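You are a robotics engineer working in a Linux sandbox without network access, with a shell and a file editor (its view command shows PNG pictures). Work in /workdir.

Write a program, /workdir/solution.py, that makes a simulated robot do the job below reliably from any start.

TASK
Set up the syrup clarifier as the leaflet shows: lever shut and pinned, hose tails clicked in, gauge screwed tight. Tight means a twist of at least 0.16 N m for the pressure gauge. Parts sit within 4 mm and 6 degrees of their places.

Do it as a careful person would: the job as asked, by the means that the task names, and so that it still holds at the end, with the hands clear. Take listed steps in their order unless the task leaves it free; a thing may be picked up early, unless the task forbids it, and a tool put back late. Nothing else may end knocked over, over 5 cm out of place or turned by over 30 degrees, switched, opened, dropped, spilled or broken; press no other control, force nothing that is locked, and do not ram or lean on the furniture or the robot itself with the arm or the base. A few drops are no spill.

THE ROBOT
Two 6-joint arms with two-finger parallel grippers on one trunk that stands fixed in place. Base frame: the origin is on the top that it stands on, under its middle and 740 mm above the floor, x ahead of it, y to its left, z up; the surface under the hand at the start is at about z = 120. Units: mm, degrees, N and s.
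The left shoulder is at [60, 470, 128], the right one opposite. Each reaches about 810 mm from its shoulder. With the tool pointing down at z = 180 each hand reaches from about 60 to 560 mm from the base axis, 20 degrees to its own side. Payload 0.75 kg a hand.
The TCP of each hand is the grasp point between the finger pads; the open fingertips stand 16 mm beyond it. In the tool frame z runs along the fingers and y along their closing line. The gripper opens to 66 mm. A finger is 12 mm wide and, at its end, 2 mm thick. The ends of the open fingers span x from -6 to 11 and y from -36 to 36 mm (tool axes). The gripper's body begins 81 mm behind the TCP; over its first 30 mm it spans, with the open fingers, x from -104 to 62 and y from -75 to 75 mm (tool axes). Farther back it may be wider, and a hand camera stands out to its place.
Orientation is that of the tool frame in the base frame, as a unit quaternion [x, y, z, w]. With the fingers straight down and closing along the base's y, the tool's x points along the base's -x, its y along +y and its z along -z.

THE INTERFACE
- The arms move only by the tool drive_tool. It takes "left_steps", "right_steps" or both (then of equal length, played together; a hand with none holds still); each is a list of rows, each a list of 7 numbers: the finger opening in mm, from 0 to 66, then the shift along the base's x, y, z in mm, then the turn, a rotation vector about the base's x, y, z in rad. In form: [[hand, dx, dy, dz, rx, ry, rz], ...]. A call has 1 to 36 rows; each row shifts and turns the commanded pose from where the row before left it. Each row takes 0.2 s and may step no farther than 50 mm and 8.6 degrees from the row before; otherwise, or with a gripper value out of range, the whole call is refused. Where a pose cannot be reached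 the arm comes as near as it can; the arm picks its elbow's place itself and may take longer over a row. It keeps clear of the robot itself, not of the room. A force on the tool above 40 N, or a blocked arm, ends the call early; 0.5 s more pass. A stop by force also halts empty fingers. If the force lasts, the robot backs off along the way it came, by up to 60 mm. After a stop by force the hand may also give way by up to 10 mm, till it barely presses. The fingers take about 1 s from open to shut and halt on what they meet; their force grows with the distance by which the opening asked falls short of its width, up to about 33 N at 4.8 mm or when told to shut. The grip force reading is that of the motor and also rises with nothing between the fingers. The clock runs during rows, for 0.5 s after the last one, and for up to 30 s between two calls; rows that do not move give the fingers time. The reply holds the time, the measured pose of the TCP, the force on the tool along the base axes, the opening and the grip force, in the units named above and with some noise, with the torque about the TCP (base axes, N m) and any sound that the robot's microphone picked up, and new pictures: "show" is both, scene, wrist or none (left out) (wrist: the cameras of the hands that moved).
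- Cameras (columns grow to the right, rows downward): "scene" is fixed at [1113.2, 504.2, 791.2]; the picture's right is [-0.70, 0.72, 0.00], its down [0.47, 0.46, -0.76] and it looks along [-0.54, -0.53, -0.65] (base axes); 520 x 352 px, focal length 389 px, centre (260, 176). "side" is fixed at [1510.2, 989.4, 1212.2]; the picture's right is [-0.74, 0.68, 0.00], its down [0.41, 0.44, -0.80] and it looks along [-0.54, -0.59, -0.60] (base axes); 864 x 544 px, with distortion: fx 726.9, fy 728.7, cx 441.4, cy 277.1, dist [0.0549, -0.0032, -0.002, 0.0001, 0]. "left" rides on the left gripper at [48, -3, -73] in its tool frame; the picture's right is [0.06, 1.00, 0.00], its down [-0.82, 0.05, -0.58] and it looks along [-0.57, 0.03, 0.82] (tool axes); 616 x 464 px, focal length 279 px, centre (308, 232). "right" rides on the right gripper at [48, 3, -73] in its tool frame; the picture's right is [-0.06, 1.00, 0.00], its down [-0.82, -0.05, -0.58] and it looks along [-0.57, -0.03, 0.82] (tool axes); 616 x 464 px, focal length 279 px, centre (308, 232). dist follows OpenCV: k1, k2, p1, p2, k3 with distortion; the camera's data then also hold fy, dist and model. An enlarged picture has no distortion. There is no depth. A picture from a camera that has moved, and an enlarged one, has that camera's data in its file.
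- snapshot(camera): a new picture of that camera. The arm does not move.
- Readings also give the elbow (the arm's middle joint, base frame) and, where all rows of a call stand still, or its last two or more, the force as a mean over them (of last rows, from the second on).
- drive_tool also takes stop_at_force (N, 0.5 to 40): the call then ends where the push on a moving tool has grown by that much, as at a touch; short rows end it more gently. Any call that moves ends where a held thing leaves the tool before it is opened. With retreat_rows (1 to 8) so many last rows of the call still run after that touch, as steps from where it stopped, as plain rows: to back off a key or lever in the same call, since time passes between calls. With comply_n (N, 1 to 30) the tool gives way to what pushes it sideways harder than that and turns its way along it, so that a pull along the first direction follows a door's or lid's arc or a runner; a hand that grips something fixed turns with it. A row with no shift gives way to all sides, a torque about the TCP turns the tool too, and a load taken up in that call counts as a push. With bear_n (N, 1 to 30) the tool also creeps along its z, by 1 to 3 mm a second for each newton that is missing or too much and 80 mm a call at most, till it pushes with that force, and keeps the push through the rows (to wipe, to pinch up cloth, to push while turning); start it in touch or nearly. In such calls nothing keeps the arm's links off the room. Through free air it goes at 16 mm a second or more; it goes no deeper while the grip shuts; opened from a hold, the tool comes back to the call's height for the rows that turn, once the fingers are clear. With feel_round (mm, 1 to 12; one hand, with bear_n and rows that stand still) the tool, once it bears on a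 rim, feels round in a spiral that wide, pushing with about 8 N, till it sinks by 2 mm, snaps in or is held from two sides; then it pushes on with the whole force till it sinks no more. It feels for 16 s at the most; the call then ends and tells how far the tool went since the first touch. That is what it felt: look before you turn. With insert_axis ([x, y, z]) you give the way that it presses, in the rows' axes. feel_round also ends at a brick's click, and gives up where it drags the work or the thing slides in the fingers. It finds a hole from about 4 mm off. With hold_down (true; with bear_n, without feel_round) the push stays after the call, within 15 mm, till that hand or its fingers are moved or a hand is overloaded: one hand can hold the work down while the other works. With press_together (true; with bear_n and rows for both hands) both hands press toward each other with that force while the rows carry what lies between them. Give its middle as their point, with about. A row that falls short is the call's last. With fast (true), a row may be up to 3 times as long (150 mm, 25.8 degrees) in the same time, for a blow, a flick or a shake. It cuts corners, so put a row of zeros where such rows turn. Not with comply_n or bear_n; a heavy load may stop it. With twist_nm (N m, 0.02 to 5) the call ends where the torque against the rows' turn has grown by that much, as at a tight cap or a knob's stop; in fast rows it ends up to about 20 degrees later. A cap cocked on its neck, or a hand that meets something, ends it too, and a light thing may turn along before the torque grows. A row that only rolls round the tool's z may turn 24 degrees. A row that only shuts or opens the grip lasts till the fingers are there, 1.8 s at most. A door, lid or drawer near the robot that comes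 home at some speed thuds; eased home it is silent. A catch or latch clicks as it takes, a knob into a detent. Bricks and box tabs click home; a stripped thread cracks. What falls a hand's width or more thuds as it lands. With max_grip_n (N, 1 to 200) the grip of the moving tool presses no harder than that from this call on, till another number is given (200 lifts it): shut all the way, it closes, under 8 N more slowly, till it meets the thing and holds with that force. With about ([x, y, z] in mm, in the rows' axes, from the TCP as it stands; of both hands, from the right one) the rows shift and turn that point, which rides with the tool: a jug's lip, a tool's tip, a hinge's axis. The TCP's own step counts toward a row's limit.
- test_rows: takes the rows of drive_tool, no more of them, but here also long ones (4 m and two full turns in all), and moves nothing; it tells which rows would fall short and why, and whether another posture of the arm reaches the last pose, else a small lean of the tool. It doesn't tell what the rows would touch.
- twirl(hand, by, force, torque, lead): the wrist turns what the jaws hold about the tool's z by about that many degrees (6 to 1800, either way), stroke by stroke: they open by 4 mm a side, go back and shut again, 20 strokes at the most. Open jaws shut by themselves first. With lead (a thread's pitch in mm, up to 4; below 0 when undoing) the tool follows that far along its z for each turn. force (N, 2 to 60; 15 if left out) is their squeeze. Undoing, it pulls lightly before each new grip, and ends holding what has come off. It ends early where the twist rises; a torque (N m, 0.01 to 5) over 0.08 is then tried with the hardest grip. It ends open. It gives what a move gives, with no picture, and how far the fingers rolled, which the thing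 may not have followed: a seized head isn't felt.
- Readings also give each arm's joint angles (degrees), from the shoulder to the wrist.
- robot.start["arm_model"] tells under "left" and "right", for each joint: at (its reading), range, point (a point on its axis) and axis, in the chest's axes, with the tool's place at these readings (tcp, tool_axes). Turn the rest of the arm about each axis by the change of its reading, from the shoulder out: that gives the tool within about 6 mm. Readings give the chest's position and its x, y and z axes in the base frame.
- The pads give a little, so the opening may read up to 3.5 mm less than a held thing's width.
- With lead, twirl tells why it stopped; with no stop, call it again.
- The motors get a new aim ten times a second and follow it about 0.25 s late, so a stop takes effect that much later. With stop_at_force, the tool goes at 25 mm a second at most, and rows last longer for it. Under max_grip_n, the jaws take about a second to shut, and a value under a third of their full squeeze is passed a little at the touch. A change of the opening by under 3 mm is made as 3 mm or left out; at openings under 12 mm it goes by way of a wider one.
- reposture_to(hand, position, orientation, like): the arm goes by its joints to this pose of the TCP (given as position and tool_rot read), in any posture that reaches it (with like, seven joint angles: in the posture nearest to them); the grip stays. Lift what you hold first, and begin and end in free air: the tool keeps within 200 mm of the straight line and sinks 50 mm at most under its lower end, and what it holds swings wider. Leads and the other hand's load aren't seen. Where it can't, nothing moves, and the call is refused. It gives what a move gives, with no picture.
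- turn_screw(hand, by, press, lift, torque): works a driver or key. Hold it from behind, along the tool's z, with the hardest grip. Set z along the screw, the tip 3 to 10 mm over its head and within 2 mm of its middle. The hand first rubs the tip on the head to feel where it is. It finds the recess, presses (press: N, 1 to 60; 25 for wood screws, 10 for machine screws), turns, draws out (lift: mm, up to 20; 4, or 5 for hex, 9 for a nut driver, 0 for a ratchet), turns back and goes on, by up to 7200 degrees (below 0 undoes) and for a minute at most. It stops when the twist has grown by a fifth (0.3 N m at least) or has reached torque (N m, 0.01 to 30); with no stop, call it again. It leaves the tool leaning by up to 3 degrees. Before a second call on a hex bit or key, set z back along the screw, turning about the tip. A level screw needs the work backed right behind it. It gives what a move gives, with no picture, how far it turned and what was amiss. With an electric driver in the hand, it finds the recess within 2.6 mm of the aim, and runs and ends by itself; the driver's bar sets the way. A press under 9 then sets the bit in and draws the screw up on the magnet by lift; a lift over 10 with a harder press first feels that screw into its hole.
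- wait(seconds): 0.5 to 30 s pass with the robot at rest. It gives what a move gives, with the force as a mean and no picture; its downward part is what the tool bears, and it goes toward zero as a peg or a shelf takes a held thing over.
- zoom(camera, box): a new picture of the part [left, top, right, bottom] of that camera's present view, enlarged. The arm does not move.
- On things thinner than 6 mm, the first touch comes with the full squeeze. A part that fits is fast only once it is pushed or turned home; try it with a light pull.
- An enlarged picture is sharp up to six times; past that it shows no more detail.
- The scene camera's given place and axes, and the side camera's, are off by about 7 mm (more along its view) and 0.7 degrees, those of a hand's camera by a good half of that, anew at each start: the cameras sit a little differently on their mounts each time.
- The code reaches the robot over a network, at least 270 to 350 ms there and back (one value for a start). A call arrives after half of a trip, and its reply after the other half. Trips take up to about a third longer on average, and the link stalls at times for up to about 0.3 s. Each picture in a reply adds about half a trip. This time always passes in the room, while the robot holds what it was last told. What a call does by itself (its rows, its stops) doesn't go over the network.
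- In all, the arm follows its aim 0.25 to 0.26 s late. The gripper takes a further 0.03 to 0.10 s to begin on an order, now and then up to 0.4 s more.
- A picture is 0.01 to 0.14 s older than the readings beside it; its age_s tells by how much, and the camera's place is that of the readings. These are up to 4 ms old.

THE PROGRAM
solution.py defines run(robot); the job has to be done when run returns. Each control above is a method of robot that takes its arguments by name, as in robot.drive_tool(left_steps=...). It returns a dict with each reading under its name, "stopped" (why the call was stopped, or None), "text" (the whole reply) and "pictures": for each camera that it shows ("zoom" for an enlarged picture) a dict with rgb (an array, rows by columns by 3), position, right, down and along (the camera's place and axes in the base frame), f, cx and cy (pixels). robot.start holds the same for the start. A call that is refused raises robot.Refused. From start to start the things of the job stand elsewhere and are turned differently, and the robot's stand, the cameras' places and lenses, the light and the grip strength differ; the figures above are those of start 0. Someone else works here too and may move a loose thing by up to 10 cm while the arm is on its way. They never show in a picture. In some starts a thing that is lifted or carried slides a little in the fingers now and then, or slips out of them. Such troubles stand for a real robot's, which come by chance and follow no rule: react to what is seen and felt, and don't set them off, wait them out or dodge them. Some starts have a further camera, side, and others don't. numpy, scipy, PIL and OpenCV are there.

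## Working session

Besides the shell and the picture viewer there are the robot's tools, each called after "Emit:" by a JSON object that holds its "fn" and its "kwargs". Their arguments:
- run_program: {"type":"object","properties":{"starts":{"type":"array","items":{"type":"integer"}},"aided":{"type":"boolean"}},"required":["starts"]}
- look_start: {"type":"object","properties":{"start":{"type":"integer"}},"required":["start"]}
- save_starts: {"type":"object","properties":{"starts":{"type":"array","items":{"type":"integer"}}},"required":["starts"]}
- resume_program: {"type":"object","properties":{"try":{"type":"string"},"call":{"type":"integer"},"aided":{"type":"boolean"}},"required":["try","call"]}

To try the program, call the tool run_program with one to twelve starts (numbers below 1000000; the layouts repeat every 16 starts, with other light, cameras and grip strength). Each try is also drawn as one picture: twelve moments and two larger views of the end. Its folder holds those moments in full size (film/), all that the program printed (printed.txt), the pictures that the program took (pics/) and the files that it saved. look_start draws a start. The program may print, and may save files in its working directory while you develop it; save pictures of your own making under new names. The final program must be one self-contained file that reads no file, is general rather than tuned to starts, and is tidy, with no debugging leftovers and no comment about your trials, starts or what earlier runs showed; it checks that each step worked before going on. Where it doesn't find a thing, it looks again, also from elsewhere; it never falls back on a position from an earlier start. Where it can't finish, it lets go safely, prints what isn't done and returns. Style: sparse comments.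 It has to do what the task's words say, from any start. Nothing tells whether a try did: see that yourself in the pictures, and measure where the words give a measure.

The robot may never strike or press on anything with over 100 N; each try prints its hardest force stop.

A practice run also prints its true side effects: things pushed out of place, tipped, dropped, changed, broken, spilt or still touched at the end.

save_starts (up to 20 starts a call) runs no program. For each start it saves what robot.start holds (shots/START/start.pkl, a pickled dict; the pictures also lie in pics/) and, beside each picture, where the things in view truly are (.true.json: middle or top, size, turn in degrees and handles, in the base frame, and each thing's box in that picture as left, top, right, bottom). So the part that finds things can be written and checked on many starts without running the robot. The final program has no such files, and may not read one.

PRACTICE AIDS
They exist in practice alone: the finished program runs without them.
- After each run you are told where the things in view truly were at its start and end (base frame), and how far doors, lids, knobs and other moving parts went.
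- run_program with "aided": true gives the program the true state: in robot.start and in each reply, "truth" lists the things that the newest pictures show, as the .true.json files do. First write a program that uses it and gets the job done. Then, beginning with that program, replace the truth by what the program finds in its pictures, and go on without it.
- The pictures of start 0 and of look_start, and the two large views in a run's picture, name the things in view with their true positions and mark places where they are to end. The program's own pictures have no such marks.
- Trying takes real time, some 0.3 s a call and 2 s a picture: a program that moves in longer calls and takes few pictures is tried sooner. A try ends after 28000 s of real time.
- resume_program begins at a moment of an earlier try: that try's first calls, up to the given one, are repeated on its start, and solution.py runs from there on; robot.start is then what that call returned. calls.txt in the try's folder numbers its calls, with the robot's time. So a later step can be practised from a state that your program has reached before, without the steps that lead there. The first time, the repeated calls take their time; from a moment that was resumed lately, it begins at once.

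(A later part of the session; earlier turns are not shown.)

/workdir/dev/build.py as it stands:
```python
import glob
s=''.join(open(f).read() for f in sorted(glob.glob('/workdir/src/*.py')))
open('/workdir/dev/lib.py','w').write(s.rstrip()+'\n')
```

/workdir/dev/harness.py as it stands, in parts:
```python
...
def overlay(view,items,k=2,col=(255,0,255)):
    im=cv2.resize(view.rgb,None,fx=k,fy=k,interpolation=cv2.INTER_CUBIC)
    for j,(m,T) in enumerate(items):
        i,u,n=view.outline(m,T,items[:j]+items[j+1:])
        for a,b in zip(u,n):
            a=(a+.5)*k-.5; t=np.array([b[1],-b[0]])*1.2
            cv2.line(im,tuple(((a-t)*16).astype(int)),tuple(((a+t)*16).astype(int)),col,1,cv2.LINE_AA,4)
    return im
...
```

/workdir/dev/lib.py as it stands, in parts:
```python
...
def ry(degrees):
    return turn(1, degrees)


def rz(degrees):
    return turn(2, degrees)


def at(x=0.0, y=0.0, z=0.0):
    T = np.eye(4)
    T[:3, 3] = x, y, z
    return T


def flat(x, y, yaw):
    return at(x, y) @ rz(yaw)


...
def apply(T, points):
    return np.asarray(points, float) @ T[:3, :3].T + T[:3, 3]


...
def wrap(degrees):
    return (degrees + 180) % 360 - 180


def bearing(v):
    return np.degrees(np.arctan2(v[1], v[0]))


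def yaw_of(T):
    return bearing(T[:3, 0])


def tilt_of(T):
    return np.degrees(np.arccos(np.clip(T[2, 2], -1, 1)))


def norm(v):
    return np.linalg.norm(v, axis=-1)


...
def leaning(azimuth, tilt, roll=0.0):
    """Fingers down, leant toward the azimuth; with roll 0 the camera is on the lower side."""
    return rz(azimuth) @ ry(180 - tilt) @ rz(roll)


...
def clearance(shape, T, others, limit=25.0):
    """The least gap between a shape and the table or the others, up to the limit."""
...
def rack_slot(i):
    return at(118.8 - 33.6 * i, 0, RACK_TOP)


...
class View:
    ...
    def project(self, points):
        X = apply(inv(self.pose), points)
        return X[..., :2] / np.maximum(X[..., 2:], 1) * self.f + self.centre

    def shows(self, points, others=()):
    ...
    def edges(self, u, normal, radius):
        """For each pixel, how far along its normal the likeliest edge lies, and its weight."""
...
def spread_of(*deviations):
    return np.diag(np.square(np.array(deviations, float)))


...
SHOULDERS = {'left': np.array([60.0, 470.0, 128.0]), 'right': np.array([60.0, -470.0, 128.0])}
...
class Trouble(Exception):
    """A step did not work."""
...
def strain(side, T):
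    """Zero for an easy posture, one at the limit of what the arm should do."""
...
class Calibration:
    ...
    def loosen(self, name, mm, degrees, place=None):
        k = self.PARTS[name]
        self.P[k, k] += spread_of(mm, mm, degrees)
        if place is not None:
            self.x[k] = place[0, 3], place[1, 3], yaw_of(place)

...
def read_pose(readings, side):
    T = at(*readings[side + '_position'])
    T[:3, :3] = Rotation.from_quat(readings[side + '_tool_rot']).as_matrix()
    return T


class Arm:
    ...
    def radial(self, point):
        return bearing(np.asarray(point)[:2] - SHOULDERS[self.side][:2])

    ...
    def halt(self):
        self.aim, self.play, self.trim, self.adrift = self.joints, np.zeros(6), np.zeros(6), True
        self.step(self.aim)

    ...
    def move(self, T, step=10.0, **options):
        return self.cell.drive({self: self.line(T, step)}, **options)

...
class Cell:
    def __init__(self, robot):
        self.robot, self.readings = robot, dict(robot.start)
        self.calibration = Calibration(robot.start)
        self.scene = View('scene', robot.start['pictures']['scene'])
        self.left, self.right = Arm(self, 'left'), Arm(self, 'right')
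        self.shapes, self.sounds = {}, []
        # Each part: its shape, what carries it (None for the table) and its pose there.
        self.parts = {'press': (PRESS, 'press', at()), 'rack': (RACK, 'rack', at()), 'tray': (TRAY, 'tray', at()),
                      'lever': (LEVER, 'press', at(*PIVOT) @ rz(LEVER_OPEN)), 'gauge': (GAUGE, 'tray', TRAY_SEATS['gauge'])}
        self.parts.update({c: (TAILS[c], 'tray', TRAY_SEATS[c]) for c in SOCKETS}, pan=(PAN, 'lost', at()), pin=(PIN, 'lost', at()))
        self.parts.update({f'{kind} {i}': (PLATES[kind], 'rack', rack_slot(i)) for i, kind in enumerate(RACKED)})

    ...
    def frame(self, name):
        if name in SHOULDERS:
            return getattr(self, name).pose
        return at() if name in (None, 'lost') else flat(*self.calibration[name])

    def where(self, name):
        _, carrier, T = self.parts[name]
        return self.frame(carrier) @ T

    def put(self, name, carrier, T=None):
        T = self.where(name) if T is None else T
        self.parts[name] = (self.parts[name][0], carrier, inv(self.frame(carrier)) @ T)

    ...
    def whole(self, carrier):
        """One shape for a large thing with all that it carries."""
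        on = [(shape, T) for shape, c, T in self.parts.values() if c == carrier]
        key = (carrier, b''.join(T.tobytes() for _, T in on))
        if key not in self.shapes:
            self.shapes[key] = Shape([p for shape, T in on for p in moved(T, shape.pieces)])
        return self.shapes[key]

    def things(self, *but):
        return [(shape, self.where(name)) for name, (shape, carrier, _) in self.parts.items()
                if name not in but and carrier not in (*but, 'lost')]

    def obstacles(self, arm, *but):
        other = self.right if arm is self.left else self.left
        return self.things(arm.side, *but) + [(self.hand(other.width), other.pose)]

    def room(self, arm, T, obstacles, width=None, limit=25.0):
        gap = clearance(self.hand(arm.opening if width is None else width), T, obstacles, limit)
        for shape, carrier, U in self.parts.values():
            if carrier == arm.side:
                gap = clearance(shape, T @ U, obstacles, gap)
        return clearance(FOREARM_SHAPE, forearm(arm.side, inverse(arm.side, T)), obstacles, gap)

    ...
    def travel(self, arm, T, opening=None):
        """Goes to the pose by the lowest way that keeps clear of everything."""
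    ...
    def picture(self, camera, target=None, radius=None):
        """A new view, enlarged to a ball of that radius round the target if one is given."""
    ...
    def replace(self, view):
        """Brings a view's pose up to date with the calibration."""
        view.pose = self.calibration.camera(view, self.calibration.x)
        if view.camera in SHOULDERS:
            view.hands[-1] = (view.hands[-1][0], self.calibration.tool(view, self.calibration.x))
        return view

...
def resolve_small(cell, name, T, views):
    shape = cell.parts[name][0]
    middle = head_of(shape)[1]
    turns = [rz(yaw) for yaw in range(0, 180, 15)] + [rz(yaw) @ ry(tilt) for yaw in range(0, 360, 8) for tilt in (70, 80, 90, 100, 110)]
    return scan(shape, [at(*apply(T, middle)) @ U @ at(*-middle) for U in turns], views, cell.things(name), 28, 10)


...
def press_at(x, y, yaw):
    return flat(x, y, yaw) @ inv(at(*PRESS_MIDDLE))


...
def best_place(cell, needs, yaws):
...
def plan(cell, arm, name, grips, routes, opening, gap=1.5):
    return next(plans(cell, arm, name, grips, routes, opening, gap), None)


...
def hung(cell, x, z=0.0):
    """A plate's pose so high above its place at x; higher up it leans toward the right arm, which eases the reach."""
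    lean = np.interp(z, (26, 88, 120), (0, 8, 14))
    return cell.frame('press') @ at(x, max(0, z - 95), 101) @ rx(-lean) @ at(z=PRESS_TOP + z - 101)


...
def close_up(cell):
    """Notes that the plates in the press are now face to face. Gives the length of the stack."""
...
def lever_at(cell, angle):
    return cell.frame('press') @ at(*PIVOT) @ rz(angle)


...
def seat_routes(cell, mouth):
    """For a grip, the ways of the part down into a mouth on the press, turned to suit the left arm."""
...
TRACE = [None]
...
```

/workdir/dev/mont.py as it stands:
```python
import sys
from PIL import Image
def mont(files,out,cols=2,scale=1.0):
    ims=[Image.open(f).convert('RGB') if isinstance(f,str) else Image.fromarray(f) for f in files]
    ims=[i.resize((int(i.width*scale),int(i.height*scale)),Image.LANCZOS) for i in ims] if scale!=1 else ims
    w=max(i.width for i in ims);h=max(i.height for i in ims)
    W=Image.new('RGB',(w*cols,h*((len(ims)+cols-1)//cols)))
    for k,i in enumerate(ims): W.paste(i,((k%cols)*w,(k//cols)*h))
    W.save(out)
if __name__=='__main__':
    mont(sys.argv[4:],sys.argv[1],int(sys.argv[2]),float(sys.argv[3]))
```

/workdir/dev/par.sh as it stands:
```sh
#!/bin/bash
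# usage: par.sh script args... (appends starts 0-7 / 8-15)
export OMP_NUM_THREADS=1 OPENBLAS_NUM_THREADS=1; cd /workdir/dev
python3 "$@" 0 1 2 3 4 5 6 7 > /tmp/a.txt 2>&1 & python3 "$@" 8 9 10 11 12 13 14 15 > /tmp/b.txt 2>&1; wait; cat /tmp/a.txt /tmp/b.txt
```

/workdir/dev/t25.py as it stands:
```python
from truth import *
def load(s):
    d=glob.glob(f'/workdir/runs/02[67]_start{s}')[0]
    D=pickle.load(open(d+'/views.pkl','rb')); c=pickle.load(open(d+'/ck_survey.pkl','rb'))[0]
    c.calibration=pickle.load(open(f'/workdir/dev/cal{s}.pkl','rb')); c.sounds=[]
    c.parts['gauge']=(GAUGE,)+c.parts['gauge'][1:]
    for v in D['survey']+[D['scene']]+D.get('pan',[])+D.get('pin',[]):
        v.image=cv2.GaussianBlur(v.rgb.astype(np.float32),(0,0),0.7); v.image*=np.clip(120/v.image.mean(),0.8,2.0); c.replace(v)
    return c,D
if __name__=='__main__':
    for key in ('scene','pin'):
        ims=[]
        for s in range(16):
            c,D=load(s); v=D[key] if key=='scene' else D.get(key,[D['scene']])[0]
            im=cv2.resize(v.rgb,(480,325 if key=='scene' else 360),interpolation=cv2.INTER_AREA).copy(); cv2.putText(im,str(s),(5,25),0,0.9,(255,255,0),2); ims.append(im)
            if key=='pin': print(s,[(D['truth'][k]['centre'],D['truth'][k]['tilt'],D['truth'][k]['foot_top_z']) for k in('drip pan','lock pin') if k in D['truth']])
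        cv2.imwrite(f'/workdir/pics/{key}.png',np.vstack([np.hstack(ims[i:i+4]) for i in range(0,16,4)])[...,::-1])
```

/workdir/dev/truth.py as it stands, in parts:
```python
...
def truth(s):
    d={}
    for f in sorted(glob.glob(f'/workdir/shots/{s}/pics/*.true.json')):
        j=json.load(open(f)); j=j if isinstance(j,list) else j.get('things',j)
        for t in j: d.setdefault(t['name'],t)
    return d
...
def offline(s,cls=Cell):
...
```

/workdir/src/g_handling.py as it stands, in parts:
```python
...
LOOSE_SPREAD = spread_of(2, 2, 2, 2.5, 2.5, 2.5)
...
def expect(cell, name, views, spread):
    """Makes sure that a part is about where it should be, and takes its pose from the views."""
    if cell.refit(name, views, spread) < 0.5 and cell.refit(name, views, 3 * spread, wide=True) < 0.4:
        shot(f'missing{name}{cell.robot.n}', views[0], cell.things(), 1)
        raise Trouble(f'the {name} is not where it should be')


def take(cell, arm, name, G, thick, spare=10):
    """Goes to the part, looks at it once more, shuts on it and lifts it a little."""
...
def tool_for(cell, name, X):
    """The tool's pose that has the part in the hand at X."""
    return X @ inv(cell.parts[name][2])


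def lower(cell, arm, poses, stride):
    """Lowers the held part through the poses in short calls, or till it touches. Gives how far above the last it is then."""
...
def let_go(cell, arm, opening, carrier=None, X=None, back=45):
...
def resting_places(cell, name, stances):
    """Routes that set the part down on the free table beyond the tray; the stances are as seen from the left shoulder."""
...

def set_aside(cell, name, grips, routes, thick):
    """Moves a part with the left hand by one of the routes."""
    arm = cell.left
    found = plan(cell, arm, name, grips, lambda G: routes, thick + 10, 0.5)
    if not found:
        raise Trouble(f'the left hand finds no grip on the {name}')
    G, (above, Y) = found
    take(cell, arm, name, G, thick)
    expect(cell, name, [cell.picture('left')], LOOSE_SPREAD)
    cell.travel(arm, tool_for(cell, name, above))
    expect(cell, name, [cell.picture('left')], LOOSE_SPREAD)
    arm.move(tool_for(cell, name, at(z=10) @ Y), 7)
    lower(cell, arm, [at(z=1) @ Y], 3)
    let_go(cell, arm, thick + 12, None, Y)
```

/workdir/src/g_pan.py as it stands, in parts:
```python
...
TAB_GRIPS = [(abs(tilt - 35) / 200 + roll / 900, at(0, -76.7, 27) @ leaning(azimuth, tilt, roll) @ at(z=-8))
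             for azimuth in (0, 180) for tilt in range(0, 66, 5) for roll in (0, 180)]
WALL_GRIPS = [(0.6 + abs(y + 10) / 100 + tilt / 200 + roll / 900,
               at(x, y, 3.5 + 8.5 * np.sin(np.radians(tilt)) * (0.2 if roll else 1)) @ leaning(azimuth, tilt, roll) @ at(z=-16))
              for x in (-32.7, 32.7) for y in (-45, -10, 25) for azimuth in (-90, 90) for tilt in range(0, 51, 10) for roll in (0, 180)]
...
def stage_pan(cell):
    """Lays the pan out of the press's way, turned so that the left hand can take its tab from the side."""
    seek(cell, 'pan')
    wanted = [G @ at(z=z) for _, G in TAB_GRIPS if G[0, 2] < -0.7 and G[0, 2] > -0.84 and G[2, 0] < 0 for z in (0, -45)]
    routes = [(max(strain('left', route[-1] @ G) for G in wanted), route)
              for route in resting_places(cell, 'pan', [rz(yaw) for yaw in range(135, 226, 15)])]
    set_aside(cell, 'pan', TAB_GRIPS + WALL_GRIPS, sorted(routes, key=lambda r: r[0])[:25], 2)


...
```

View /workdir/runs/032_start0/film.png

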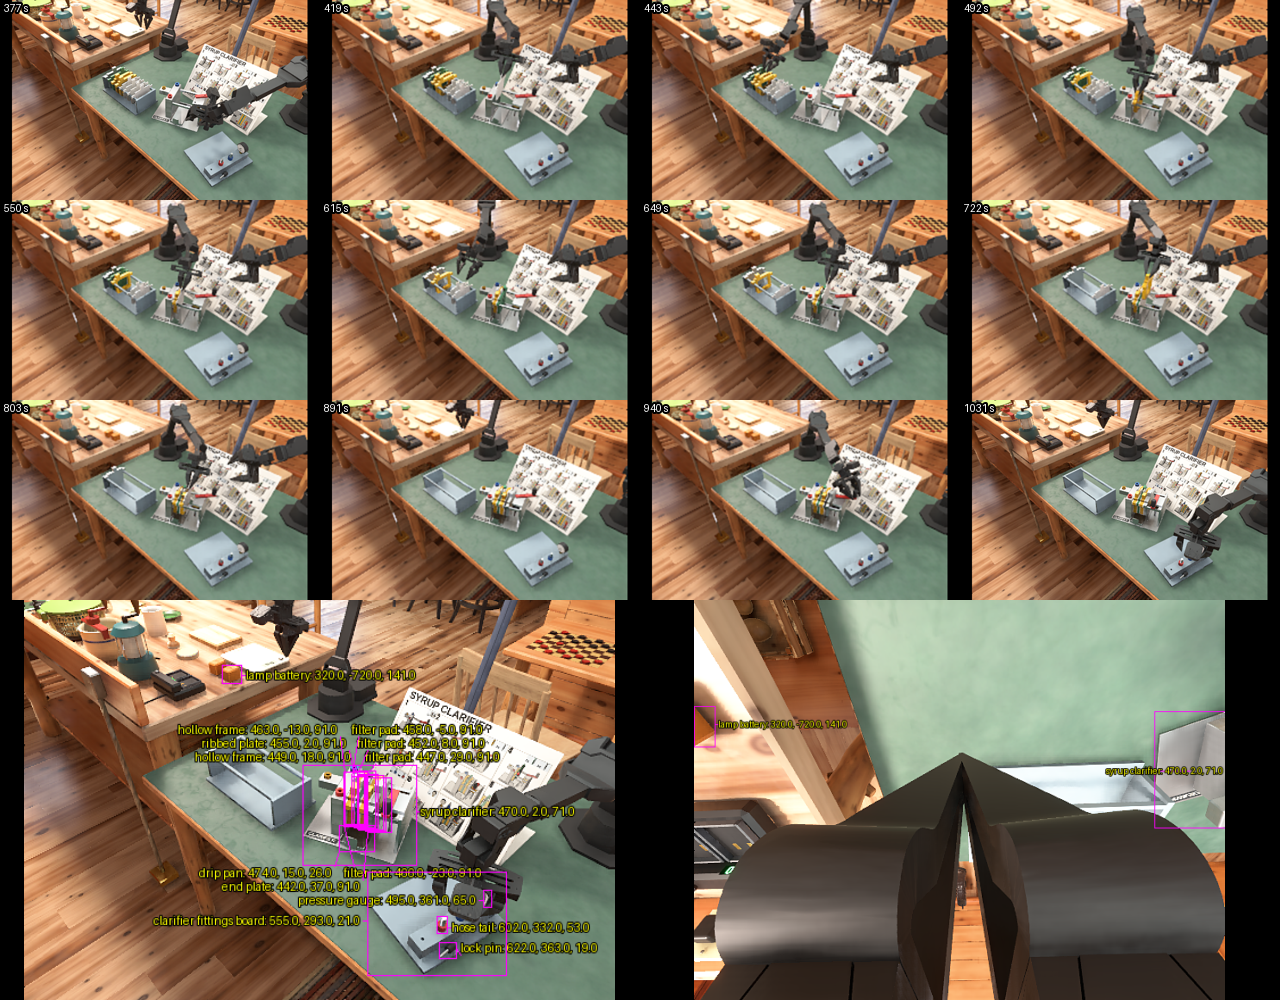

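View /workdir/runs/032_start0/seekpin540.png

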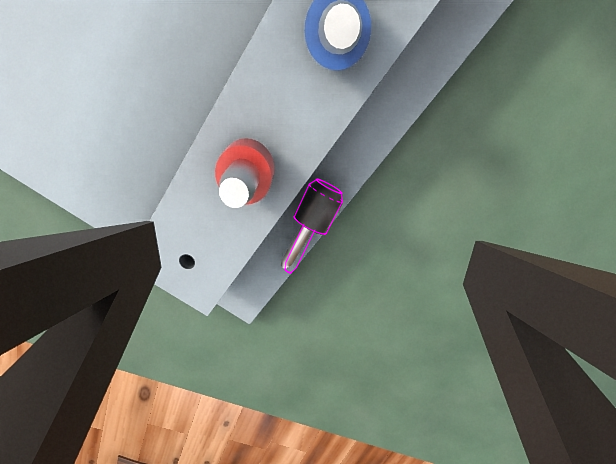

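```bash
cd /workdir/dev && cat > t37.py <<'EOF'
from truth import *
for s in range(16):
    d=truth(s); p=d['lock pin']; c=offline(s); T=c.frame('tray')
    print(s,{k:v for k,v in p.items() if k not in('name','box')},'in tray',apply(inv(T),p['centre']).round(),'tray yaw',round(yaw_of(T)),'dist',round(norm(np.array(p['centre'][:2])-SHOULDERS['left'][:2])))
EOF
python3 t37.py; cat t27.py | head -40
```

```text
0 {'centre': [622.0, 363.0, 19.0], 'size': [16.0, 16.0, 42.0], 'yaw': -98.0, 'tilt': 90, 'foot_top_z': [10.0, 28.0]} in tray [ 40. -43.  19.] tray yaw 74 dist 572
1 {'centre': [682.0, 353.0, 12.0], 'size': [16.0, 16.0, 42.0], 'yaw': 33.0, 'tilt': 102, 'foot_top_z': [-2.0, 25.0]} in tray [   3. -124.   12.] tray yaw 92 dist 633
2 {'centre': [591.0, 286.0, 14.0], 'size': [16.0, 16.0, 42.0], 'yaw': 81.0, 'tilt': 111, 'foot_top_z': [-3.0, 30.0]} in tray [ -40. -113.   14.] tray yaw 86 dist 562
3 {'centre': [525.0, 139.0, 19.0], 'size': [16.0, 16.0, 42.0], 'yaw': 118.0, 'tilt': 90, 'foot_top_z': [9.0, 28.0]} in tray [-114.   10.   19.] tray yaw 85 dist 571
4 {'centre': [637.0, 345.0, 21.0], 'size': [16.0, 16.0, 42.0], 'yaw': -139.0, 'tilt': 0, 'foot_top_z': [0.0, 42.0]} in tray [ 42. -73.  21.] tray yaw 90 dist 590
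5 {'centre': [386.0, 269.0, 19.0], 'size': [16.0, 16.0, 42.0], 'yaw': 163.0, 'tilt': 90, 'foot_top_z': [9.0, 28.0]} in tray [-113.   58.   19.] tray yaw 87 dist 383
6 {'centre': [545.0, 190.0, 21.0], 'size': [16.0, 16.0, 42.0], 'yaw': -4.0, 'tilt': 0, 'foot_top_z': [0.0, 42.0]} in tray [-157.  -36.   21.] tray yaw 90 dist 560
7 {'centre': [468.0, 377.0, 8.0], 'size': [16.0, 16.0, 42.0], 'yaw': -82.0, 'tilt': 90, 'foot_top_z': [-3.0, 19.0]} in tray [66. 35.  8.] tray yaw 92 dist 418
8 {'centre': [672.0, 348.0, 21.0], 'size': [16.0, 16.0, 42.0], 'yaw': -37.0, 'tilt': 0, 'foot_top_z': [0.0, 42.0]} in tray [  45. -118.   21.] tray yaw 91 dist 624
9 {'centre': [646.0, 310.0, 21.0], 'size': [16.0, 16.0, 42.0], 'yaw': -103.0, 'tilt': 0, 'foot_top_z': [0.0, 42.0]} in tray [ -24. -110.   21.] tray yaw 89 dist 607
10 {'centre': [516.0, 358.0, 19.0], 'size': [16.0, 16.0, 42.0], 'yaw': 27.0, 'tilt': 90, 'foot_top_z': [9.0, 28.0]} in tray [43. 50. 19.] tray yaw 80 dist 470
11 {'centre': [445.0, 342.0, 21.0], 'size': [16.0, 16.0, 42.0], 'yaw': -86.0, 'tilt': 0, 'foot_top_z': [0.0, 42.0]} in tray [ -0. 109.  21.] tray yaw 86 dist 406
12 {'centre': [595.0, 235.0, 21.0], 'size': [16.0, 16.0, 42.0], 'yaw': -143.0, 'tilt': 0, 'foot_top_z': [0.0, 42.0]} in tray [-153.  -83.   21.] tray yaw 86 dist 584
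13 {'centre': [645.0, 345.0, 8.0], 'size': [16.0, 16.0, 42.0], 'yaw': 170.0, 'tilt': 90, 'foot_top_z': [-2.0, 17.0]} in tray [ -51. -117.    8.] tray yaw 94 dist 598
14 {'centre': [449.0, 199.0, 21.0], 'size': [16.0, 16.0, 42.0], 'yaw': -105.0, 'tilt': 0, 'foot_top_z': [0.0, 42.0]} in tray [-158.   52.   21.] tray yaw 86 dist 474
15 {'centre': [502.0, 323.0, 19.0], 'size': [16.0, 16.0, 42.0], 'yaw': 114.0, 'tilt': 90, 'foot_top_z': [8.0, 30.0]} in tray [33. 17. 19.] tray yaw 94 dist 466
from t25 import *
import io
ims=[]
for s in map(int,sys.argv[2:]):
    c,D=load(s); buf=io.StringIO(); lib.TRACE[0]=buf
    c.parts['pan']=(PAN,'lost',at()); c.parts['pin']=(PIN,'lost',at())
    wide=[D['scene']]+[v for v in D['survey'] if v.camera=='left'][:2]
    t0=time.time()
    for v in D['pin']:
        k=0.55; v.rgb=cv2.resize(v.rgb,None,fx=k,fy=k,interpolation=cv2.INTER_AREA); v.f*=k; v.centre=(v.centre+.5)*k-.5; v.size=np.array(v.rgb.shape[1::-1])
        v.image=cv2.GaussianBlur(v.rgb.astype(np.float32),(0,0),0.7); v.image*=np.clip(120/v.image.mean(),0.8,2.0)
    if sys.argv[1]=='pan':
        G=guess_pan(c,'pan',wide); t=D['truth']['drip pan']; k=int(np.argmin([norm(g[:2,3]-t['centre'][:2]) for g in G])); T,sh=resolve_pan(c,'pan',G[k],D['pan']); print(k,end=' ')
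        print(s,round(sh,2),apply(T,(0,-1.3,20))-t['centre'],round(wrap(yaw_of(T)-t['yaw'])),round(tilt_of(T)),t['tilt'],round(time.time()-t0),buf.getvalue().split('tabs')[1].strip(),flush=True)
        pickle.dump(T,open(f'/workdir/dev/pan{s}.pkl','wb'))
    else:
        c.put('pan',None,pickle.load(open(f'/workdir/dev/pan{s}.pkl','rb')))
        G=guess_small(c,'pin',wide); t=D['truth']['lock pin']; d=[norm(g[:2,3]-t['centre'][:2]) for g in G]; k=int(np.argmin(d)); T,sh=resolve_small(c,'pin',G[k],D['pin']); print(k,round(d[k]),end=' ')
        print(s,round(sh,2),apply(T,(0,0,-3))-t['centre'],round(tilt_of(T)),t['tilt'],round(time.time()-t0),flush=True)
        pickle.dump(T,open(f'/workdir/dev/pin{s}.pkl','wb'))
        cv2.imwrite(f'/workdir/pics/pin{s:02d}.png',overlay(D['pin'][1],[(PIN,T)],2)[130:380,190:490,::-1])
```

```bash
cd /workdir/dev && cat t25.py | head -20; cat > t38.py <<'EOF'
from t25 import *
import io
def ready(s):
    c,D=load(s); lib.TRACE[0]=io.StringIO(); c.sounds=[]
    for a in (c.left,c.right):
        T=PARKED[a.side]; c.readings[a.side+'_position']=T[:3,3]; c.readings[a.side+'_tool_rot']=Rotation.from_matrix(T[:3,:3]).as_quat(); a.halt(); a.load=None; a.opening=66
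    c.parts['pin']=(PIN,None,pickle.load(open(f'/workdir/dev/pin{s}.pkl','rb'))); c.parts['pan']=(PAN,'press',PAN_HOME)
    for i,kind in enumerate(RACKED): c.parts[f'{kind} {i}']=(PLATES[kind],'rack',rack_slot(i))
    goal=best_place(c,REACH_FOR_STACK,range(100,131,3)); c.calibration.loosen('press',0,0,press_at(*goal))
    for kind in STACK:
        name=[n for n,(_,k,_) in c.parts.items() if n.startswith(kind) and k=='rack'][-1 if kind=='pad' else 0]
        c.put(name,'press',hung(c,close_up(c)+PLATE_KINDS[kind][0]))
    c.put('lever','press',lever_at(c,-90))
    return c,D
if __name__=='__main__':
  for s in map(int,sys.argv[1:]):
    c,D=ready(s); X=c.where('pin'); t=time.time()
    U=inv(c.frame('tray'))@X
    f=plan(c,c.left,'pin',PIN_GRIPS,seat_routes(c,at(*PIN_HOLE,139)),24,0.5)
    print(s,'in tray',apply(U,(0,0,8.5)).round(),'axis',U[:3,2].round(1),'vs radial',round(wrap(bearing(-X[:3,2])-c.left.radial(X[:3,3]))),'err',(apply(X,(0,0,-3))-D['truth']['lock pin']['centre']).round(),lib.TRACE[0].getvalue().split('plan pin')[-1][:40] if f else 'NONE',round(time.time()-t,1),flush=True)
EOF
./par.sh t38.py
```

```text
from truth import *
def load(s):
    d=glob.glob(f'/workdir/runs/02[67]_start{s}')[0]
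    D=pickle.load(open(d+'/views.pkl','rb')); c=pickle.load(open(d+'/ck_survey.pkl','rb'))[0]
    c.calibration=pickle.load(open(f'/workdir/dev/cal{s}.pkl','rb')); c.sounds=[]
    c.parts['gauge']=(GAUGE,)+c.parts['gauge'][1:]
    for v in D['survey']+[D['scene']]+D.get('pan',[])+D.get('pin',[]):
        v.image=cv2.GaussianBlur(v.rgb.astype(np.float32),(0,0),0.7); v.image*=np.clip(120/v.image.mean(),0.8,2.0); c.replace(v)
    return c,D
if __name__=='__main__':
    for key in ('scene','pin'):
        ims=[]
        for s in range(16):
            c,D=load(s); v=D[key] if key=='scene' else D.get(key,[D['scene']])[0]
            im=cv2.resize(v.rgb,(480,325 if key=='scene' else 360),interpolation=cv2.INTER_AREA).copy(); cv2.putText(im,str(s),(5,25),0,0.9,(255,255,0),2); ims.append(im)
            if key=='pin': print(s,[(D['truth'][k]['centre'],D['truth'][k]['tilt'],D['truth'][k]['foot_top_z']) for k in('drip pan','lock pin') if k in D['truth']])
        cv2.imwrite(f'/workdir/pics/{key}.png',np.vstack([np.hstack(ims[i:i+4]) for i in range(0,16,4)])[...,::-1])
0 in tray [ 33. -36.  18.] axis [-0.1  1.   0. ] vs radial 3 err [ 5. -5. -1.] NONE 0.7
1 in tray [   8. -107.   38.] axis [ 0.9 -0.1 -0.3] vs radial -81 err [-18.   1.  29.] NONE 0.3
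2 in tray [ -41. -120.   10.] axis [-0.1 -0.9 -0.4] vs radial -174 err [10. -0.  0.] NONE 0.1
3 in tray [-108.    2.   20.] axis [ 0.5 -0.8 -0. ] vs radial -117 err [2. 3. 1.]  1.71 tilts 15.4 80.0 grip [-11.04   1.9 0.3
4 in tray [ 49. -77.  35.] axis [0. 0. 1.] vs radial 2 err [7. 2. 2.]  0.05 tilts 30.29 30.0 grip [ 2.57 -1.48 0.3
5 in tray [-99.  53.  18.] axis [ 1.  -0.3 -0. ] vs radial -77 err [ 2. -4. -1.]  1.11 tilts 22.15 70.0 grip [-12.47  -0. 0.7
6 in tray [-155.  -36.   32.] axis [0. 0. 1.] vs radial -8 err [ 1. -6.  0.]  0.05 tilts 20.44 20.0 grip [ 0.77 -0.28 0.3
7 in tray [69. 25.  9.] axis [ 0.1 -1.   0.1] vs radial -159 err [-3.  3.  0.]  0.6 tilts 25.55 60.0 grip [-8.64  0.    0.2
8 in tray [  54. -112.   31.] axis [-0. -0.  1.] vs radial 122 err [-6.  5. -1.]  0.05 tilts 29.66 30.0 grip [ 2.92  0.52 0.2
9 in tray [ -33. -112.   34.] axis [0. 0. 1.] vs radial 8 err [ 2. -6.  1.]  0.05 tilts 30.44 30.0 grip [ 1.02  2.79 0.3
10 in tray [36. 49. 22.] axis [-0.8 -0.6 -0. ] vs radial 131 err [-5.  2.  3.] NONE 0.4
11 in tray [ -0. 113.  33.] axis [0. 0. 1.] vs radial 4 err [ 2. -4.  0.]  0.05 tilts 30.43 30.0 grip [ 1.91  2.27 0.5
12 in tray [-155.  -86.   31.] axis [0. 0. 1.] vs radial 10 err [ 2.  3. -1.]  0.05 tilts 30.22 30.0 grip [ 1.48  2.57 0.3
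13 in tray [ -43. -122.    7.] axis [ 1.  -0.2  0. ] vs radial -88 err [-5.  2. -1.] NONE 0.3
14 in tray [-150.   50.   32.] axis [-0. -0.  1.] vs radial 153 err [ 3. -3. -0.]  0.05 tilts 19.99 20.0 grip [ 0.41 -0.71 0.4
15 in tray [32.  6. 18.] axis [ 0.3 -1.  -0. ] vs radial -140 err [12. -7. -1.] NONE 0.2
```

```bash
cd /workdir && python3 - <<'EOF'
p='src/g_handling.py'; s=open(p).read()
old=s[s.index('def set_aside('):]
new='''def set_aside(cell, name, holds, routes):
    """Moves a part with the left hand by one of the routes, in the first of the holds (grips, thickness, spare opening) that serves."""
    arm = cell.left
    for grips, thick, spare in holds:
        found = plan(cell, arm, name, grips, lambda G: routes, thick + spare, 0.5)
        if found:
            break
    else:
        raise Trouble(f'the left hand finds no grip on the {name}')
    G, (above, Y) = found
    take(cell, arm, name, G, thick, spare)
    expect(cell, name, [cell.picture('left')], LOOSE_SPREAD)
    cell.travel(arm, tool_for(cell, name, above))
    expect(cell, name, [cell.picture('left')], LOOSE_SPREAD)
    arm.move(tool_for(cell, name, at(z=10) @ Y), 7)
    lower(cell, arm, [at(z=-1) @ Y], 3)
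    let_go(cell, arm, thick + 12, None, Y)


'''
s=s.replace(old,new); open(p,'w').write(s)
p='src/g_pan.py'; s=open(p).read()
s=s.replace("set_aside(cell, 'pan', TAB_GRIPS + WALL_GRIPS, sorted(routes, key=lambda r: r[0])[:25], 2)","set_aside(cell, 'pan', [(TAB_GRIPS + WALL_GRIPS, 2, 10)], sorted(routes, key=lambda r: r[0])[:25])")
open(p,'w').write(s)
EOF
python3 dev/build.py; cd dev; cat > t39.py <<'EOF'
from t38 import *
def stage_routes(cell,name):
    low = cell.parts[name][0].high[0]
    stances = [rz(yaw) @ at(z=low) @ ry(-90) @ rz(spin) for yaw in (-30, 0, 30) for spin in range(0, 360, 15)]
    routes = [(abs(norm(route[-1][:2, 3] - SHOULDERS['left'][:2]) - 480) / 200, route) for route in resting_places(cell, name, stances)]
    return sorted(routes, key=lambda r: r[0])[:144]
def any_grips(height,depth):
    return [(abs(tilt - 90) / 100 + roll / 900, at(z=height) @ leaning(spin, tilt, roll) @ at(-3.5, 0, depth - 16))
            for tilt in range(40,141,10) for spin in range(0,360,15) for roll in (0, 180)]
if __name__=='__main__':
  for s in map(int,sys.argv[1:]):
    if s not in (0,1,2,3,5,7,10,13,15): continue
    c,D=ready(s)
    if s==1:
        T,sh=resolve_small(c,'pin',at(*D['truth']['lock pin']['centre'])@at(z=-8),D['pin']); c.put('pin',None,T); pickle.dump(T,open('pin1.pkl','wb')); print(sh,apply(T,(0,0,-3)),T[:3,2])
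    routes=stage_routes(c,'pin')
    for h,d,o in ((-10,4,15),(8.5,4,26),(8.5,3,22)):
        t=time.time(); lib.TRACE[0]=io.StringIO()
        f=plan(c,c.left,'pin',any_grips(h,d),lambda G:routes,o,0.5)
        print(s,h,o,lib.TRACE[0].getvalue().split('plan pin')[-1].strip() if f else 'NONE',round(time.time()-t,1),flush=True)
EOF
./par.sh t39.py
```

```text
0 -10 15 0.42 tilts 34.95 20.0 grip [-10.8   -6.24  -9.18] [ 0.81  0.47 -0.34] to [542.74 490.88   8.1 ] 1.8
0 8.5 26 NONE 2.1
0 8.5 22 0.66 tilts 31.15 17.96 grip [-10.56  -6.1   14.2 ] [ 0.85  0.49 -0.17] to [542.74 490.88   8.1 ] 2.0
0.6510067114093959 [677.9  360.38  10.48] [ 0.94 -0.2  -0.26]
1 -10 15 NONE 1.3
1 8.5 26 NONE 1.1
1 8.5 22 NONE 1.1
2 -10 15 NONE 1.7
2 8.5 26 1.5 tilts 15.17 30.0 grip [-11.73   3.14   5.53] [ 0.84 -0.22  0.5 ] to [551.29 424.43   8.1 ] 1.5
2 8.5 22 1.37 tilts 27.3 20.0 grip [-11.62   6.71   7.34] [ 0.81 -0.47  0.34] to [551.29 424.43   8.1 ] 1.6
3 -10 15 0.11 tilts 15.69 15.0 grip [-11.59   3.11  -6.5 ] [ 0.97 -0.26  0.  ] to [531.15 396.79   8.1 ] 1.7
3 8.5 26 0.05 tilts 15.69 15.0 grip [-11.59   3.11  12.  ] [ 0.97 -0.26  0.  ] to [531.15 396.79   8.1 ] 1.7
3 8.5 22 0.05 tilts 15.69 15.0 grip [-12.56   3.36  12.  ] [ 0.97 -0.26  0.  ] to [531.15 396.79   8.1 ] 1.6
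5 -10 15 0.13 tilts 12.16 17.96 grip [-11.21   0.    -4.47] [ 0.98  0.   -0.17] to [545.79 461.3    8.1 ] 2.9
5 8.5 26 0.08 tilts 2.22 15.0 grip [-12.   0.  12.] [1. 0. 0.] to [545.79 461.3    8.1 ] 2.9
5 8.5 22 0.08 tilts 2.22 15.0 grip [-13.   0.  12.] [1. 0. 0.] to [545.79 461.3    8.1 ] 2.8
7 -10 15 0.14 tilts 5.55 17.96 grip [-11.21   0.    -4.47] [ 0.98  0.   -0.17] to [547.46 500.94   8.1 ] 3.3
7 8.5 26 0.1 tilts 4.46 15.0 grip [-12.   0.  12.] [1. 0. 0.] to [547.46 500.94   8.1 ] 3.1
7 8.5 22 0.1 tilts 4.46 15.0 grip [-13.   0.  12.] [1. 0. 0.] to [547.46 500.94   8.1 ] 3.1
10 -10 15 0.15 tilts 14.89 15.0 grip [-11.59   3.11  -6.5 ] [ 0.97 -0.26  0.  ] to [524.39 500.32   8.1 ] 2.5
10 8.5 26 0.36 tilts 17.16 10.0 grip [-10.83   2.9    2.97] [ 0.95 -0.25  0.17] to [546.63 404.38   8.1 ] 2.4
10 8.5 22 0.36 tilts 17.16 10.0 grip [-11.78   3.16   2.8 ] [ 0.95 -0.25  0.17] to [546.63 404.38   8.1 ] 2.4
13 -10 15 NONE 1.8
13 8.5 26 NONE 1.9
13 8.5 22 NONE 1.8
15 -10 15 NONE 2.6
15 8.5 26 NONE 2.4
15 8.5 22 NONE 2.4
```

```bash
cd /workdir/dev; cat > t40.py <<'EOF'
from t39 import *
ims=[]
for s in map(int,sys.argv[1:]):
    c,D=ready(s); X=c.where('pin'); ob=c.obstacles(c.left,'pin')
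    print(s,apply(inv(c.frame('tray'))@X,[(0,0,8.5),(0,0,-24)]).round(1).tolist(),'clear',round(clearance(PIN,X,ob),1))
    for v in D['pin'][:2]:
        u=v.project(X[:3,3]).astype(int); im=overlay(v,c.things(),1); ims.append(im)
    for h,d,o in ((-10,4,15),(-10,2,13),(8.5,4,26),(8.5,3,22),(8.5,1,22)):
        out=[]
        for tilt,spin,roll in itertools.product(range(20,161,10),range(0,360,10),(0,180)):
            G=at(z=h) @ leaning(spin, tilt, roll) @ at(-3.5, 0, d - 16)
            e=max(strain('left',T) for T in (X@G,X@G@at(z=-40)))
            if e<1: out.append((tilt,spin,roll,e,180-tilt_of(X@G),c.room(c.left,X@G,ob,o,4)))
        out=np.array(out); print('  ',h,d,o,len(out),out[np.argsort(-out[:,5])[:2]].round(1).tolist())
cv2.imwrite('/workdir/pics/a.png',cv2.resize(np.vstack([np.hstack([cv2.resize(i,(616,464)) for i in ims[k::2]]) for k in (0,1)]),None,fx=.75,fy=.75,interpolation=cv2.INTER_AREA)[...,::-1])
EOF
python3 t40.py 1 13 15
```

```text
1 [[-0.6, -131.5, 7.5], [7.2, -101.1, 16.0]] clear -1.8
   -10 4 15 217 [[120.0, 320.0, 0.0, 0.7, 37.7, -3.4], [120.0, 330.0, 0.0, 0.7, 29.5, -3.9]]
   -10 2 13 218 [[120.0, 320.0, 0.0, 0.7, 37.7, -2.7], [120.0, 330.0, 0.0, 0.7, 29.5, -3.3]]
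   8.5 4 26 190 [[130.0, 340.0, 0.0, 0.3, 29.3, -1.1], [120.0, 10.0, 0.0, 1.0, 18.6, -1.2]]
   8.5 3 22 191 [[130.0, 340.0, 0.0, 0.3, 29.3, 0.3], [120.0, 10.0, 0.0, 1.0, 18.6, -1.0]]
   8.5 1 22 191 [[130.0, 340.0, 0.0, 0.3, 29.3, 1.7], [130.0, 330.0, 0.0, 0.3, 34.7, 0.5]]
13 [[-42.8, -121.6, 7.5], [-74.4, -113.8, 7.2]] clear -0.6
   -10 4 15 204 [[70.0, 350.0, 0.0, 0.4, 21.8, -3.9], [70.0, 350.0, 180.0, 0.4, 21.8, -4.1]]
   -10 2 13 204 [[80.0, 350.0, 0.0, 0.4, 13.8, -1.5], [90.0, 350.0, 0.0, 0.4, 10.1, -1.8]]
   8.5 4 26 205 [[100.0, 350.0, 180.0, 0.5, 14.5, -4.3], [120.0, 340.0, 180.0, 0.1, 36.0, -4.3]]
   8.5 3 22 206 [[90.0, 350.0, 0.0, 0.4, 10.1, -3.1], [90.0, 340.0, 180.0, 0.0, 20.1, -3.4]]
   8.5 1 22 207 [[100.0, 350.0, 0.0, 0.5, 14.5, -2.2], [90.0, 350.0, 0.0, 0.4, 10.1, -2.4]]
15 [[32.3, 5.8, 17.9], [22.8, 36.8, 19.3]] clear -1.3
   -10 4 15 374 [[100.0, 300.0, 0.0, 0.2, 59.4, -2.3], [90.0, 300.0, 0.0, 0.0, 59.4, -2.4]]
   -10 2 13 371 [[80.0, 310.0, 0.0, 0.0, 50.7, 0.0], [80.0, 310.0, 180.0, 0.7, 50.7, -0.0]]
   8.5 4 26 352 [[70.0, 310.0, 180.0, 0.9, 53.4, -1.1], [60.0, 320.0, 0.0, 0.0, 49.7, -1.4]]
   8.5 3 22 352 [[60.0, 330.0, 0.0, 0.3, 42.9, -0.0], [70.0, 330.0, 0.0, 0.0, 36.5, -0.3]]
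   8.5 1 22 350 [[60.0, 330.0, 0.0, 0.3, 42.9, 1.1], [60.0, 320.0, 0.0, 0.0, 49.7, 0.9]]
```

View /workdir/pics/a.png

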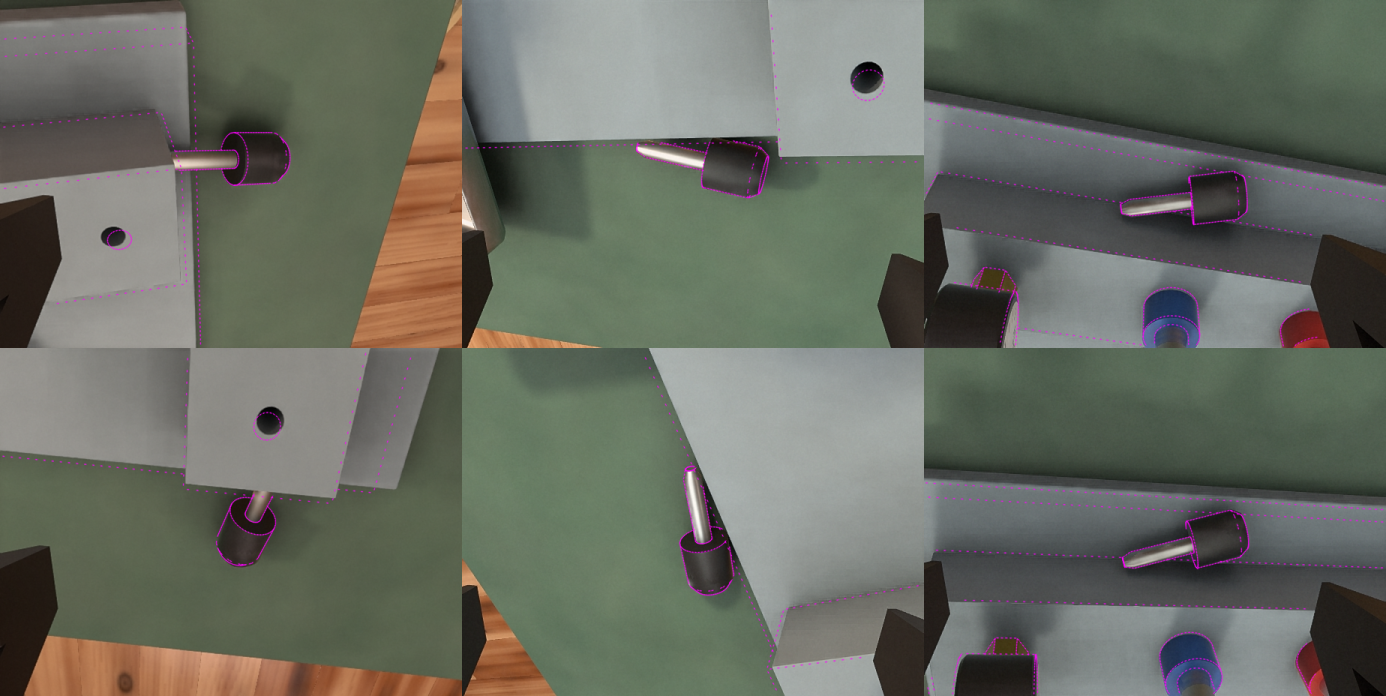

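```bash
cd /workdir/dev; python3 - <<'EOF'
from truth import *
for s in range(16):
    d=truth(s); t=d.get('clarifier fittings board')
    if not t: print(s,None); continue
    T=flat(*t['centre'][:2],t['yaw'])
    print(s,t['size'],[apply(inv(T),d[k]['centre']).round().tolist() for k in ('pressure gauge','hose tail','lock pin')], d['syrup clarifier']['size'], d['drip pan']['size'])
EOF
```

```text
0 None
1 None
2 None
3 None
4 None
5 None
6 None
7 None
8 None
9 None
10 None
11 None
12 None
13 None
14 None
15 None
```

```bash
cd /workdir/dev; python3 - <<'EOF'
from t25 import *
for s in range(16):
    c,D=load(s); d=D['truth']; t=d.get('clarifier fittings board')
    if not t: print(s,None); continue
    T=flat(*t['centre'][:2],t['yaw'])
    print(s,t['size'],[apply(inv(T),d[k]['centre']).round().tolist() for k in ('pressure gauge','hose tail','lock pin')], d['syrup clarifier']['size'], d['drip pan']['size'])
# measure the tray's faces in close views
for s in (0,1,4,7,10,13,15,8,9,11,2):
    c,D=load(s); views=[v for v in D['survey'] if v.camera=='left'][:4]+D['pin']
    T=c.frame('tray'); res={}
    for v in views:
        U,_,sh=fit(c.whole('tray'),T,[v],spread_of(2,2,1,.3,.3,1))
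        for nm,(a,b) in dict(xmax=((38.6,-100,11),(38.6,100,11)),xmin=((-146,-100,11),(-146,100,11)),ymin=((-140,-111,11),(30,-111,11)),ymax=((-140,111,11),(30,111,11))).items():
            pts=apply(U,np.linspace(a,b,30)); ok=v.shows(pts,[(c.whole('tray'),U)])
            if ok.sum()<8: continue
            out=np.sign(np.mean([a,b],0)*(1,0,0) if nm[0]=='x' else np.mean([a,b],0)*(0,1,0))
            u=v.project(pts[ok]); n=v.project(pts[ok]+U[:3,:3]@out)-u; t=v.project(pts[ok]+U[:3,:3]@np.subtract(b,a)*.001)-u; t/=norm(t)[:,None]; n=n-t*(n*t).sum(1)[:,None]
            o,w=v.edges(u,n/norm(n)[:,None],12)
            res.setdefault(nm,[]).append(round(float(np.median((o/norm(n))[w>0])),1) if (w>0).sum()>5 else None)
    print(s,res)
EOF
```

```text
0 [190.0, 220.0, 41.0] [[50.0, 76.0, 65.0], [50.0, 15.0, 53.0], [85.0, -47.0, 19.0]] [238.0, 175.0, 142.0] [67.0, 153.0, 40.0]
1 [190.0, 220.0, 41.0] [[50.0, 75.0, 65.0], [50.0, 15.0, 53.0], [51.0, -121.0, 12.0]] [238.0, 175.0, 142.0] [67.0, 153.0, 40.0]
2 [190.0, 220.0, 41.0] [[51.0, 75.0, 65.0], [50.0, 15.0, 53.0], [11.0, -111.0, 14.0]] [238.0, 175.0, 142.0] [67.0, 153.0, 40.0]
3 [190.0, 220.0, 41.0] [[51.0, 75.0, 65.0], [51.0, 15.0, 53.0], [-63.0, 13.0, 19.0]] [238.0, 175.0, 142.0] [67.0, 153.0, 40.0]
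4 [190.0, 220.0, 41.0] [[50.0, 75.0, 65.0], [50.0, 15.0, 53.0], [100.0, -77.0, 21.0]] [238.0, 175.0, 142.0] [67.0, 153.0, 40.0]
5 [190.0, 220.0, 41.0] [[50.0, 75.0, 65.0], [50.0, 16.0, 53.0], [-59.0, 55.0, 19.0]] [238.0, 175.0, 142.0] [67.0, 153.0, 40.0]
6 [190.0, 220.0, 41.0] [[50.0, 75.0, 65.0], [50.0, 15.0, 53.0], [-105.0, -35.0, 21.0]] [238.0, 175.0, 142.0] [67.0, 153.0, 40.0]
7 [190.0, 220.0, 41.0] [[50.0, 75.0, 65.0], [50.0, 15.0, 53.0], [117.0, 36.0, 8.0]] [238.0, 175.0, 142.0] [67.0, 153.0, 40.0]
8 [190.0, 220.0, 41.0] [[50.0, 75.0, 65.0], [50.0, 15.0, 53.0], [103.0, -112.0, 21.0]] [238.0, 175.0, 142.0] [67.0, 153.0, 40.0]
9 [190.0, 220.0, 41.0] [[50.0, 75.0, 65.0], [50.0, 15.0, 53.0], [17.0, -113.0, 21.0]] [238.0, 175.0, 142.0] [67.0, 153.0, 40.0]
10 [190.0, 220.0, 41.0] [[51.0, 75.0, 65.0], [50.0, 15.0, 53.0], [94.0, 55.0, 19.0]] [238.0, 175.0, 142.0] [67.0, 153.0, 40.0]
11 [190.0, 220.0, 41.0] [[51.0, 75.0, 65.0], [50.0, 15.0, 53.0], [51.0, 113.0, 21.0]] [238.0, 175.0, 142.0] [67.0, 153.0, 40.0]
12 [190.0, 220.0, 41.0] [[50.0, 74.0, 65.0], [50.0, 15.0, 53.0], [-106.0, -86.0, 21.0]] [238.0, 175.0, 142.0] [67.0, 153.0, 40.0]
13 [190.0, 220.0, 41.0] [[49.0, 76.0, 65.0], [50.0, 16.0, 53.0], [-2.0, -119.0, 8.0]] [238.0, 175.0, 142.0] [67.0, 153.0, 40.0]
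14 [190.0, 220.0, 41.0] [[50.0, 75.0, 65.0], [50.0, 15.0, 53.0], [-100.0, 50.0, 21.0]] [238.0, 175.0, 142.0] [67.0, 153.0, 40.0]
15 [190.0, 220.0, 41.0] [[51.0, 75.0, 65.0], [50.0, 15.0, 53.0], [81.0, 16.0, 19.0]] [238.0, 175.0, 142.0] [67.0, 153.0, 40.0]
0 {'xmax': [6.4, 6.7, 6.8, 6.4, 0.8, -0.2], 'xmin': [0.1, -0.7, -0.4, 0.0], 'ymin': [-0.3, -0.1, -0.0], 'ymax': [-0.1, -0.3, -0.2]}
1 {'xmax': [6.5, 6.9, 6.6], 'xmin': [0.2, -0.0, 0.6, 0.0], 'ymin': [-0.3, 0.2, -0.1, -0.0, -0.0, -0.0], 'ymax': [0.1, -0.0, -0.1, -0.2]}
4 {'xmax': [6.7, 6.8, 7.1, 6.9, None, None], 'xmin': [-0.0, 0.0, 0.1, 0.1], 'ymin': [-0.1, -0.0, -0.0, 0.0], 'ymax': [0.2, -0.0]}
7 {'xmax': [6.8, -2.7, 7.1, 7.7, None, None], 'xmin': [-0.9, 0.0, 5.2, -10.0], 'ymin': [-0.4, -0.1, -0.0, -0.1], 'ymax': [0.0, 0.0]}
10 {'xmax': [6.5, 5.6, 6.8, None, None], 'xmin': [0.0, 0.0, 2.0, 0.0], 'ymin': [-0.1, -0.1, 0.1, -0.0], 'ymax': [0.0, 0.0, 0.1, -0.2]}
13 {'xmax': [6.6, 7.2, 7.1, 6.6], 'xmin': [0.0, -4.1, 0.3, 0.1], 'ymin': [-0.2, -1.1, -0.0, -0.2, -0.0, -2.2], 'ymax': [0.0, -0.1, -0.1]}
15 {'xmax': [6.6, 7.3, 7.0, None, None], 'xmin': [0.0, -0.3, 0.1, 0.4], 'ymin': [-0.4, -0.1, -0.1], 'ymax': [0.0, -0.1, -0.0]}
8 {'xmax': [6.6, 6.8, 6.6, 6.6, None], 'xmin': [0.1, 0.3, 0.1, 0.2], 'ymin': [-0.3, -0.1, -0.1, -0.1], 'ymax': [0.0, -0.1, -0.2, -0.1]}
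9 {'xmax': [6.8, 7.3, -1.5, 7.1], 'xmin': [0.0, 1.0, 0.1, 0.3], 'ymin': [-0.1, -0.7, -0.1, -0.1, -0.0, -0.0], 'ymax': [0.0, -0.1, 0.0]}
11 {'xmax': [6.7, 6.9, None], 'xmin': [-0.0, -0.4, 0.1, 0.4], 'ymin': [-0.1, 0.1, -0.0, -0.1], 'ymax': [-0.0, 0.1, -0.3, 0.1, -0.0, 0.0]}
2 {'xmax': [6.8, 7.5, 3.2], 'xmin': [0.0, 1.8, -0.0, 0.0], 'ymin': [-0.2, 0.1, -0.1, -0.1, -0.0, -0.0], 'ymax': [-0.0, 0.1, 0.0, -0.0]}
```

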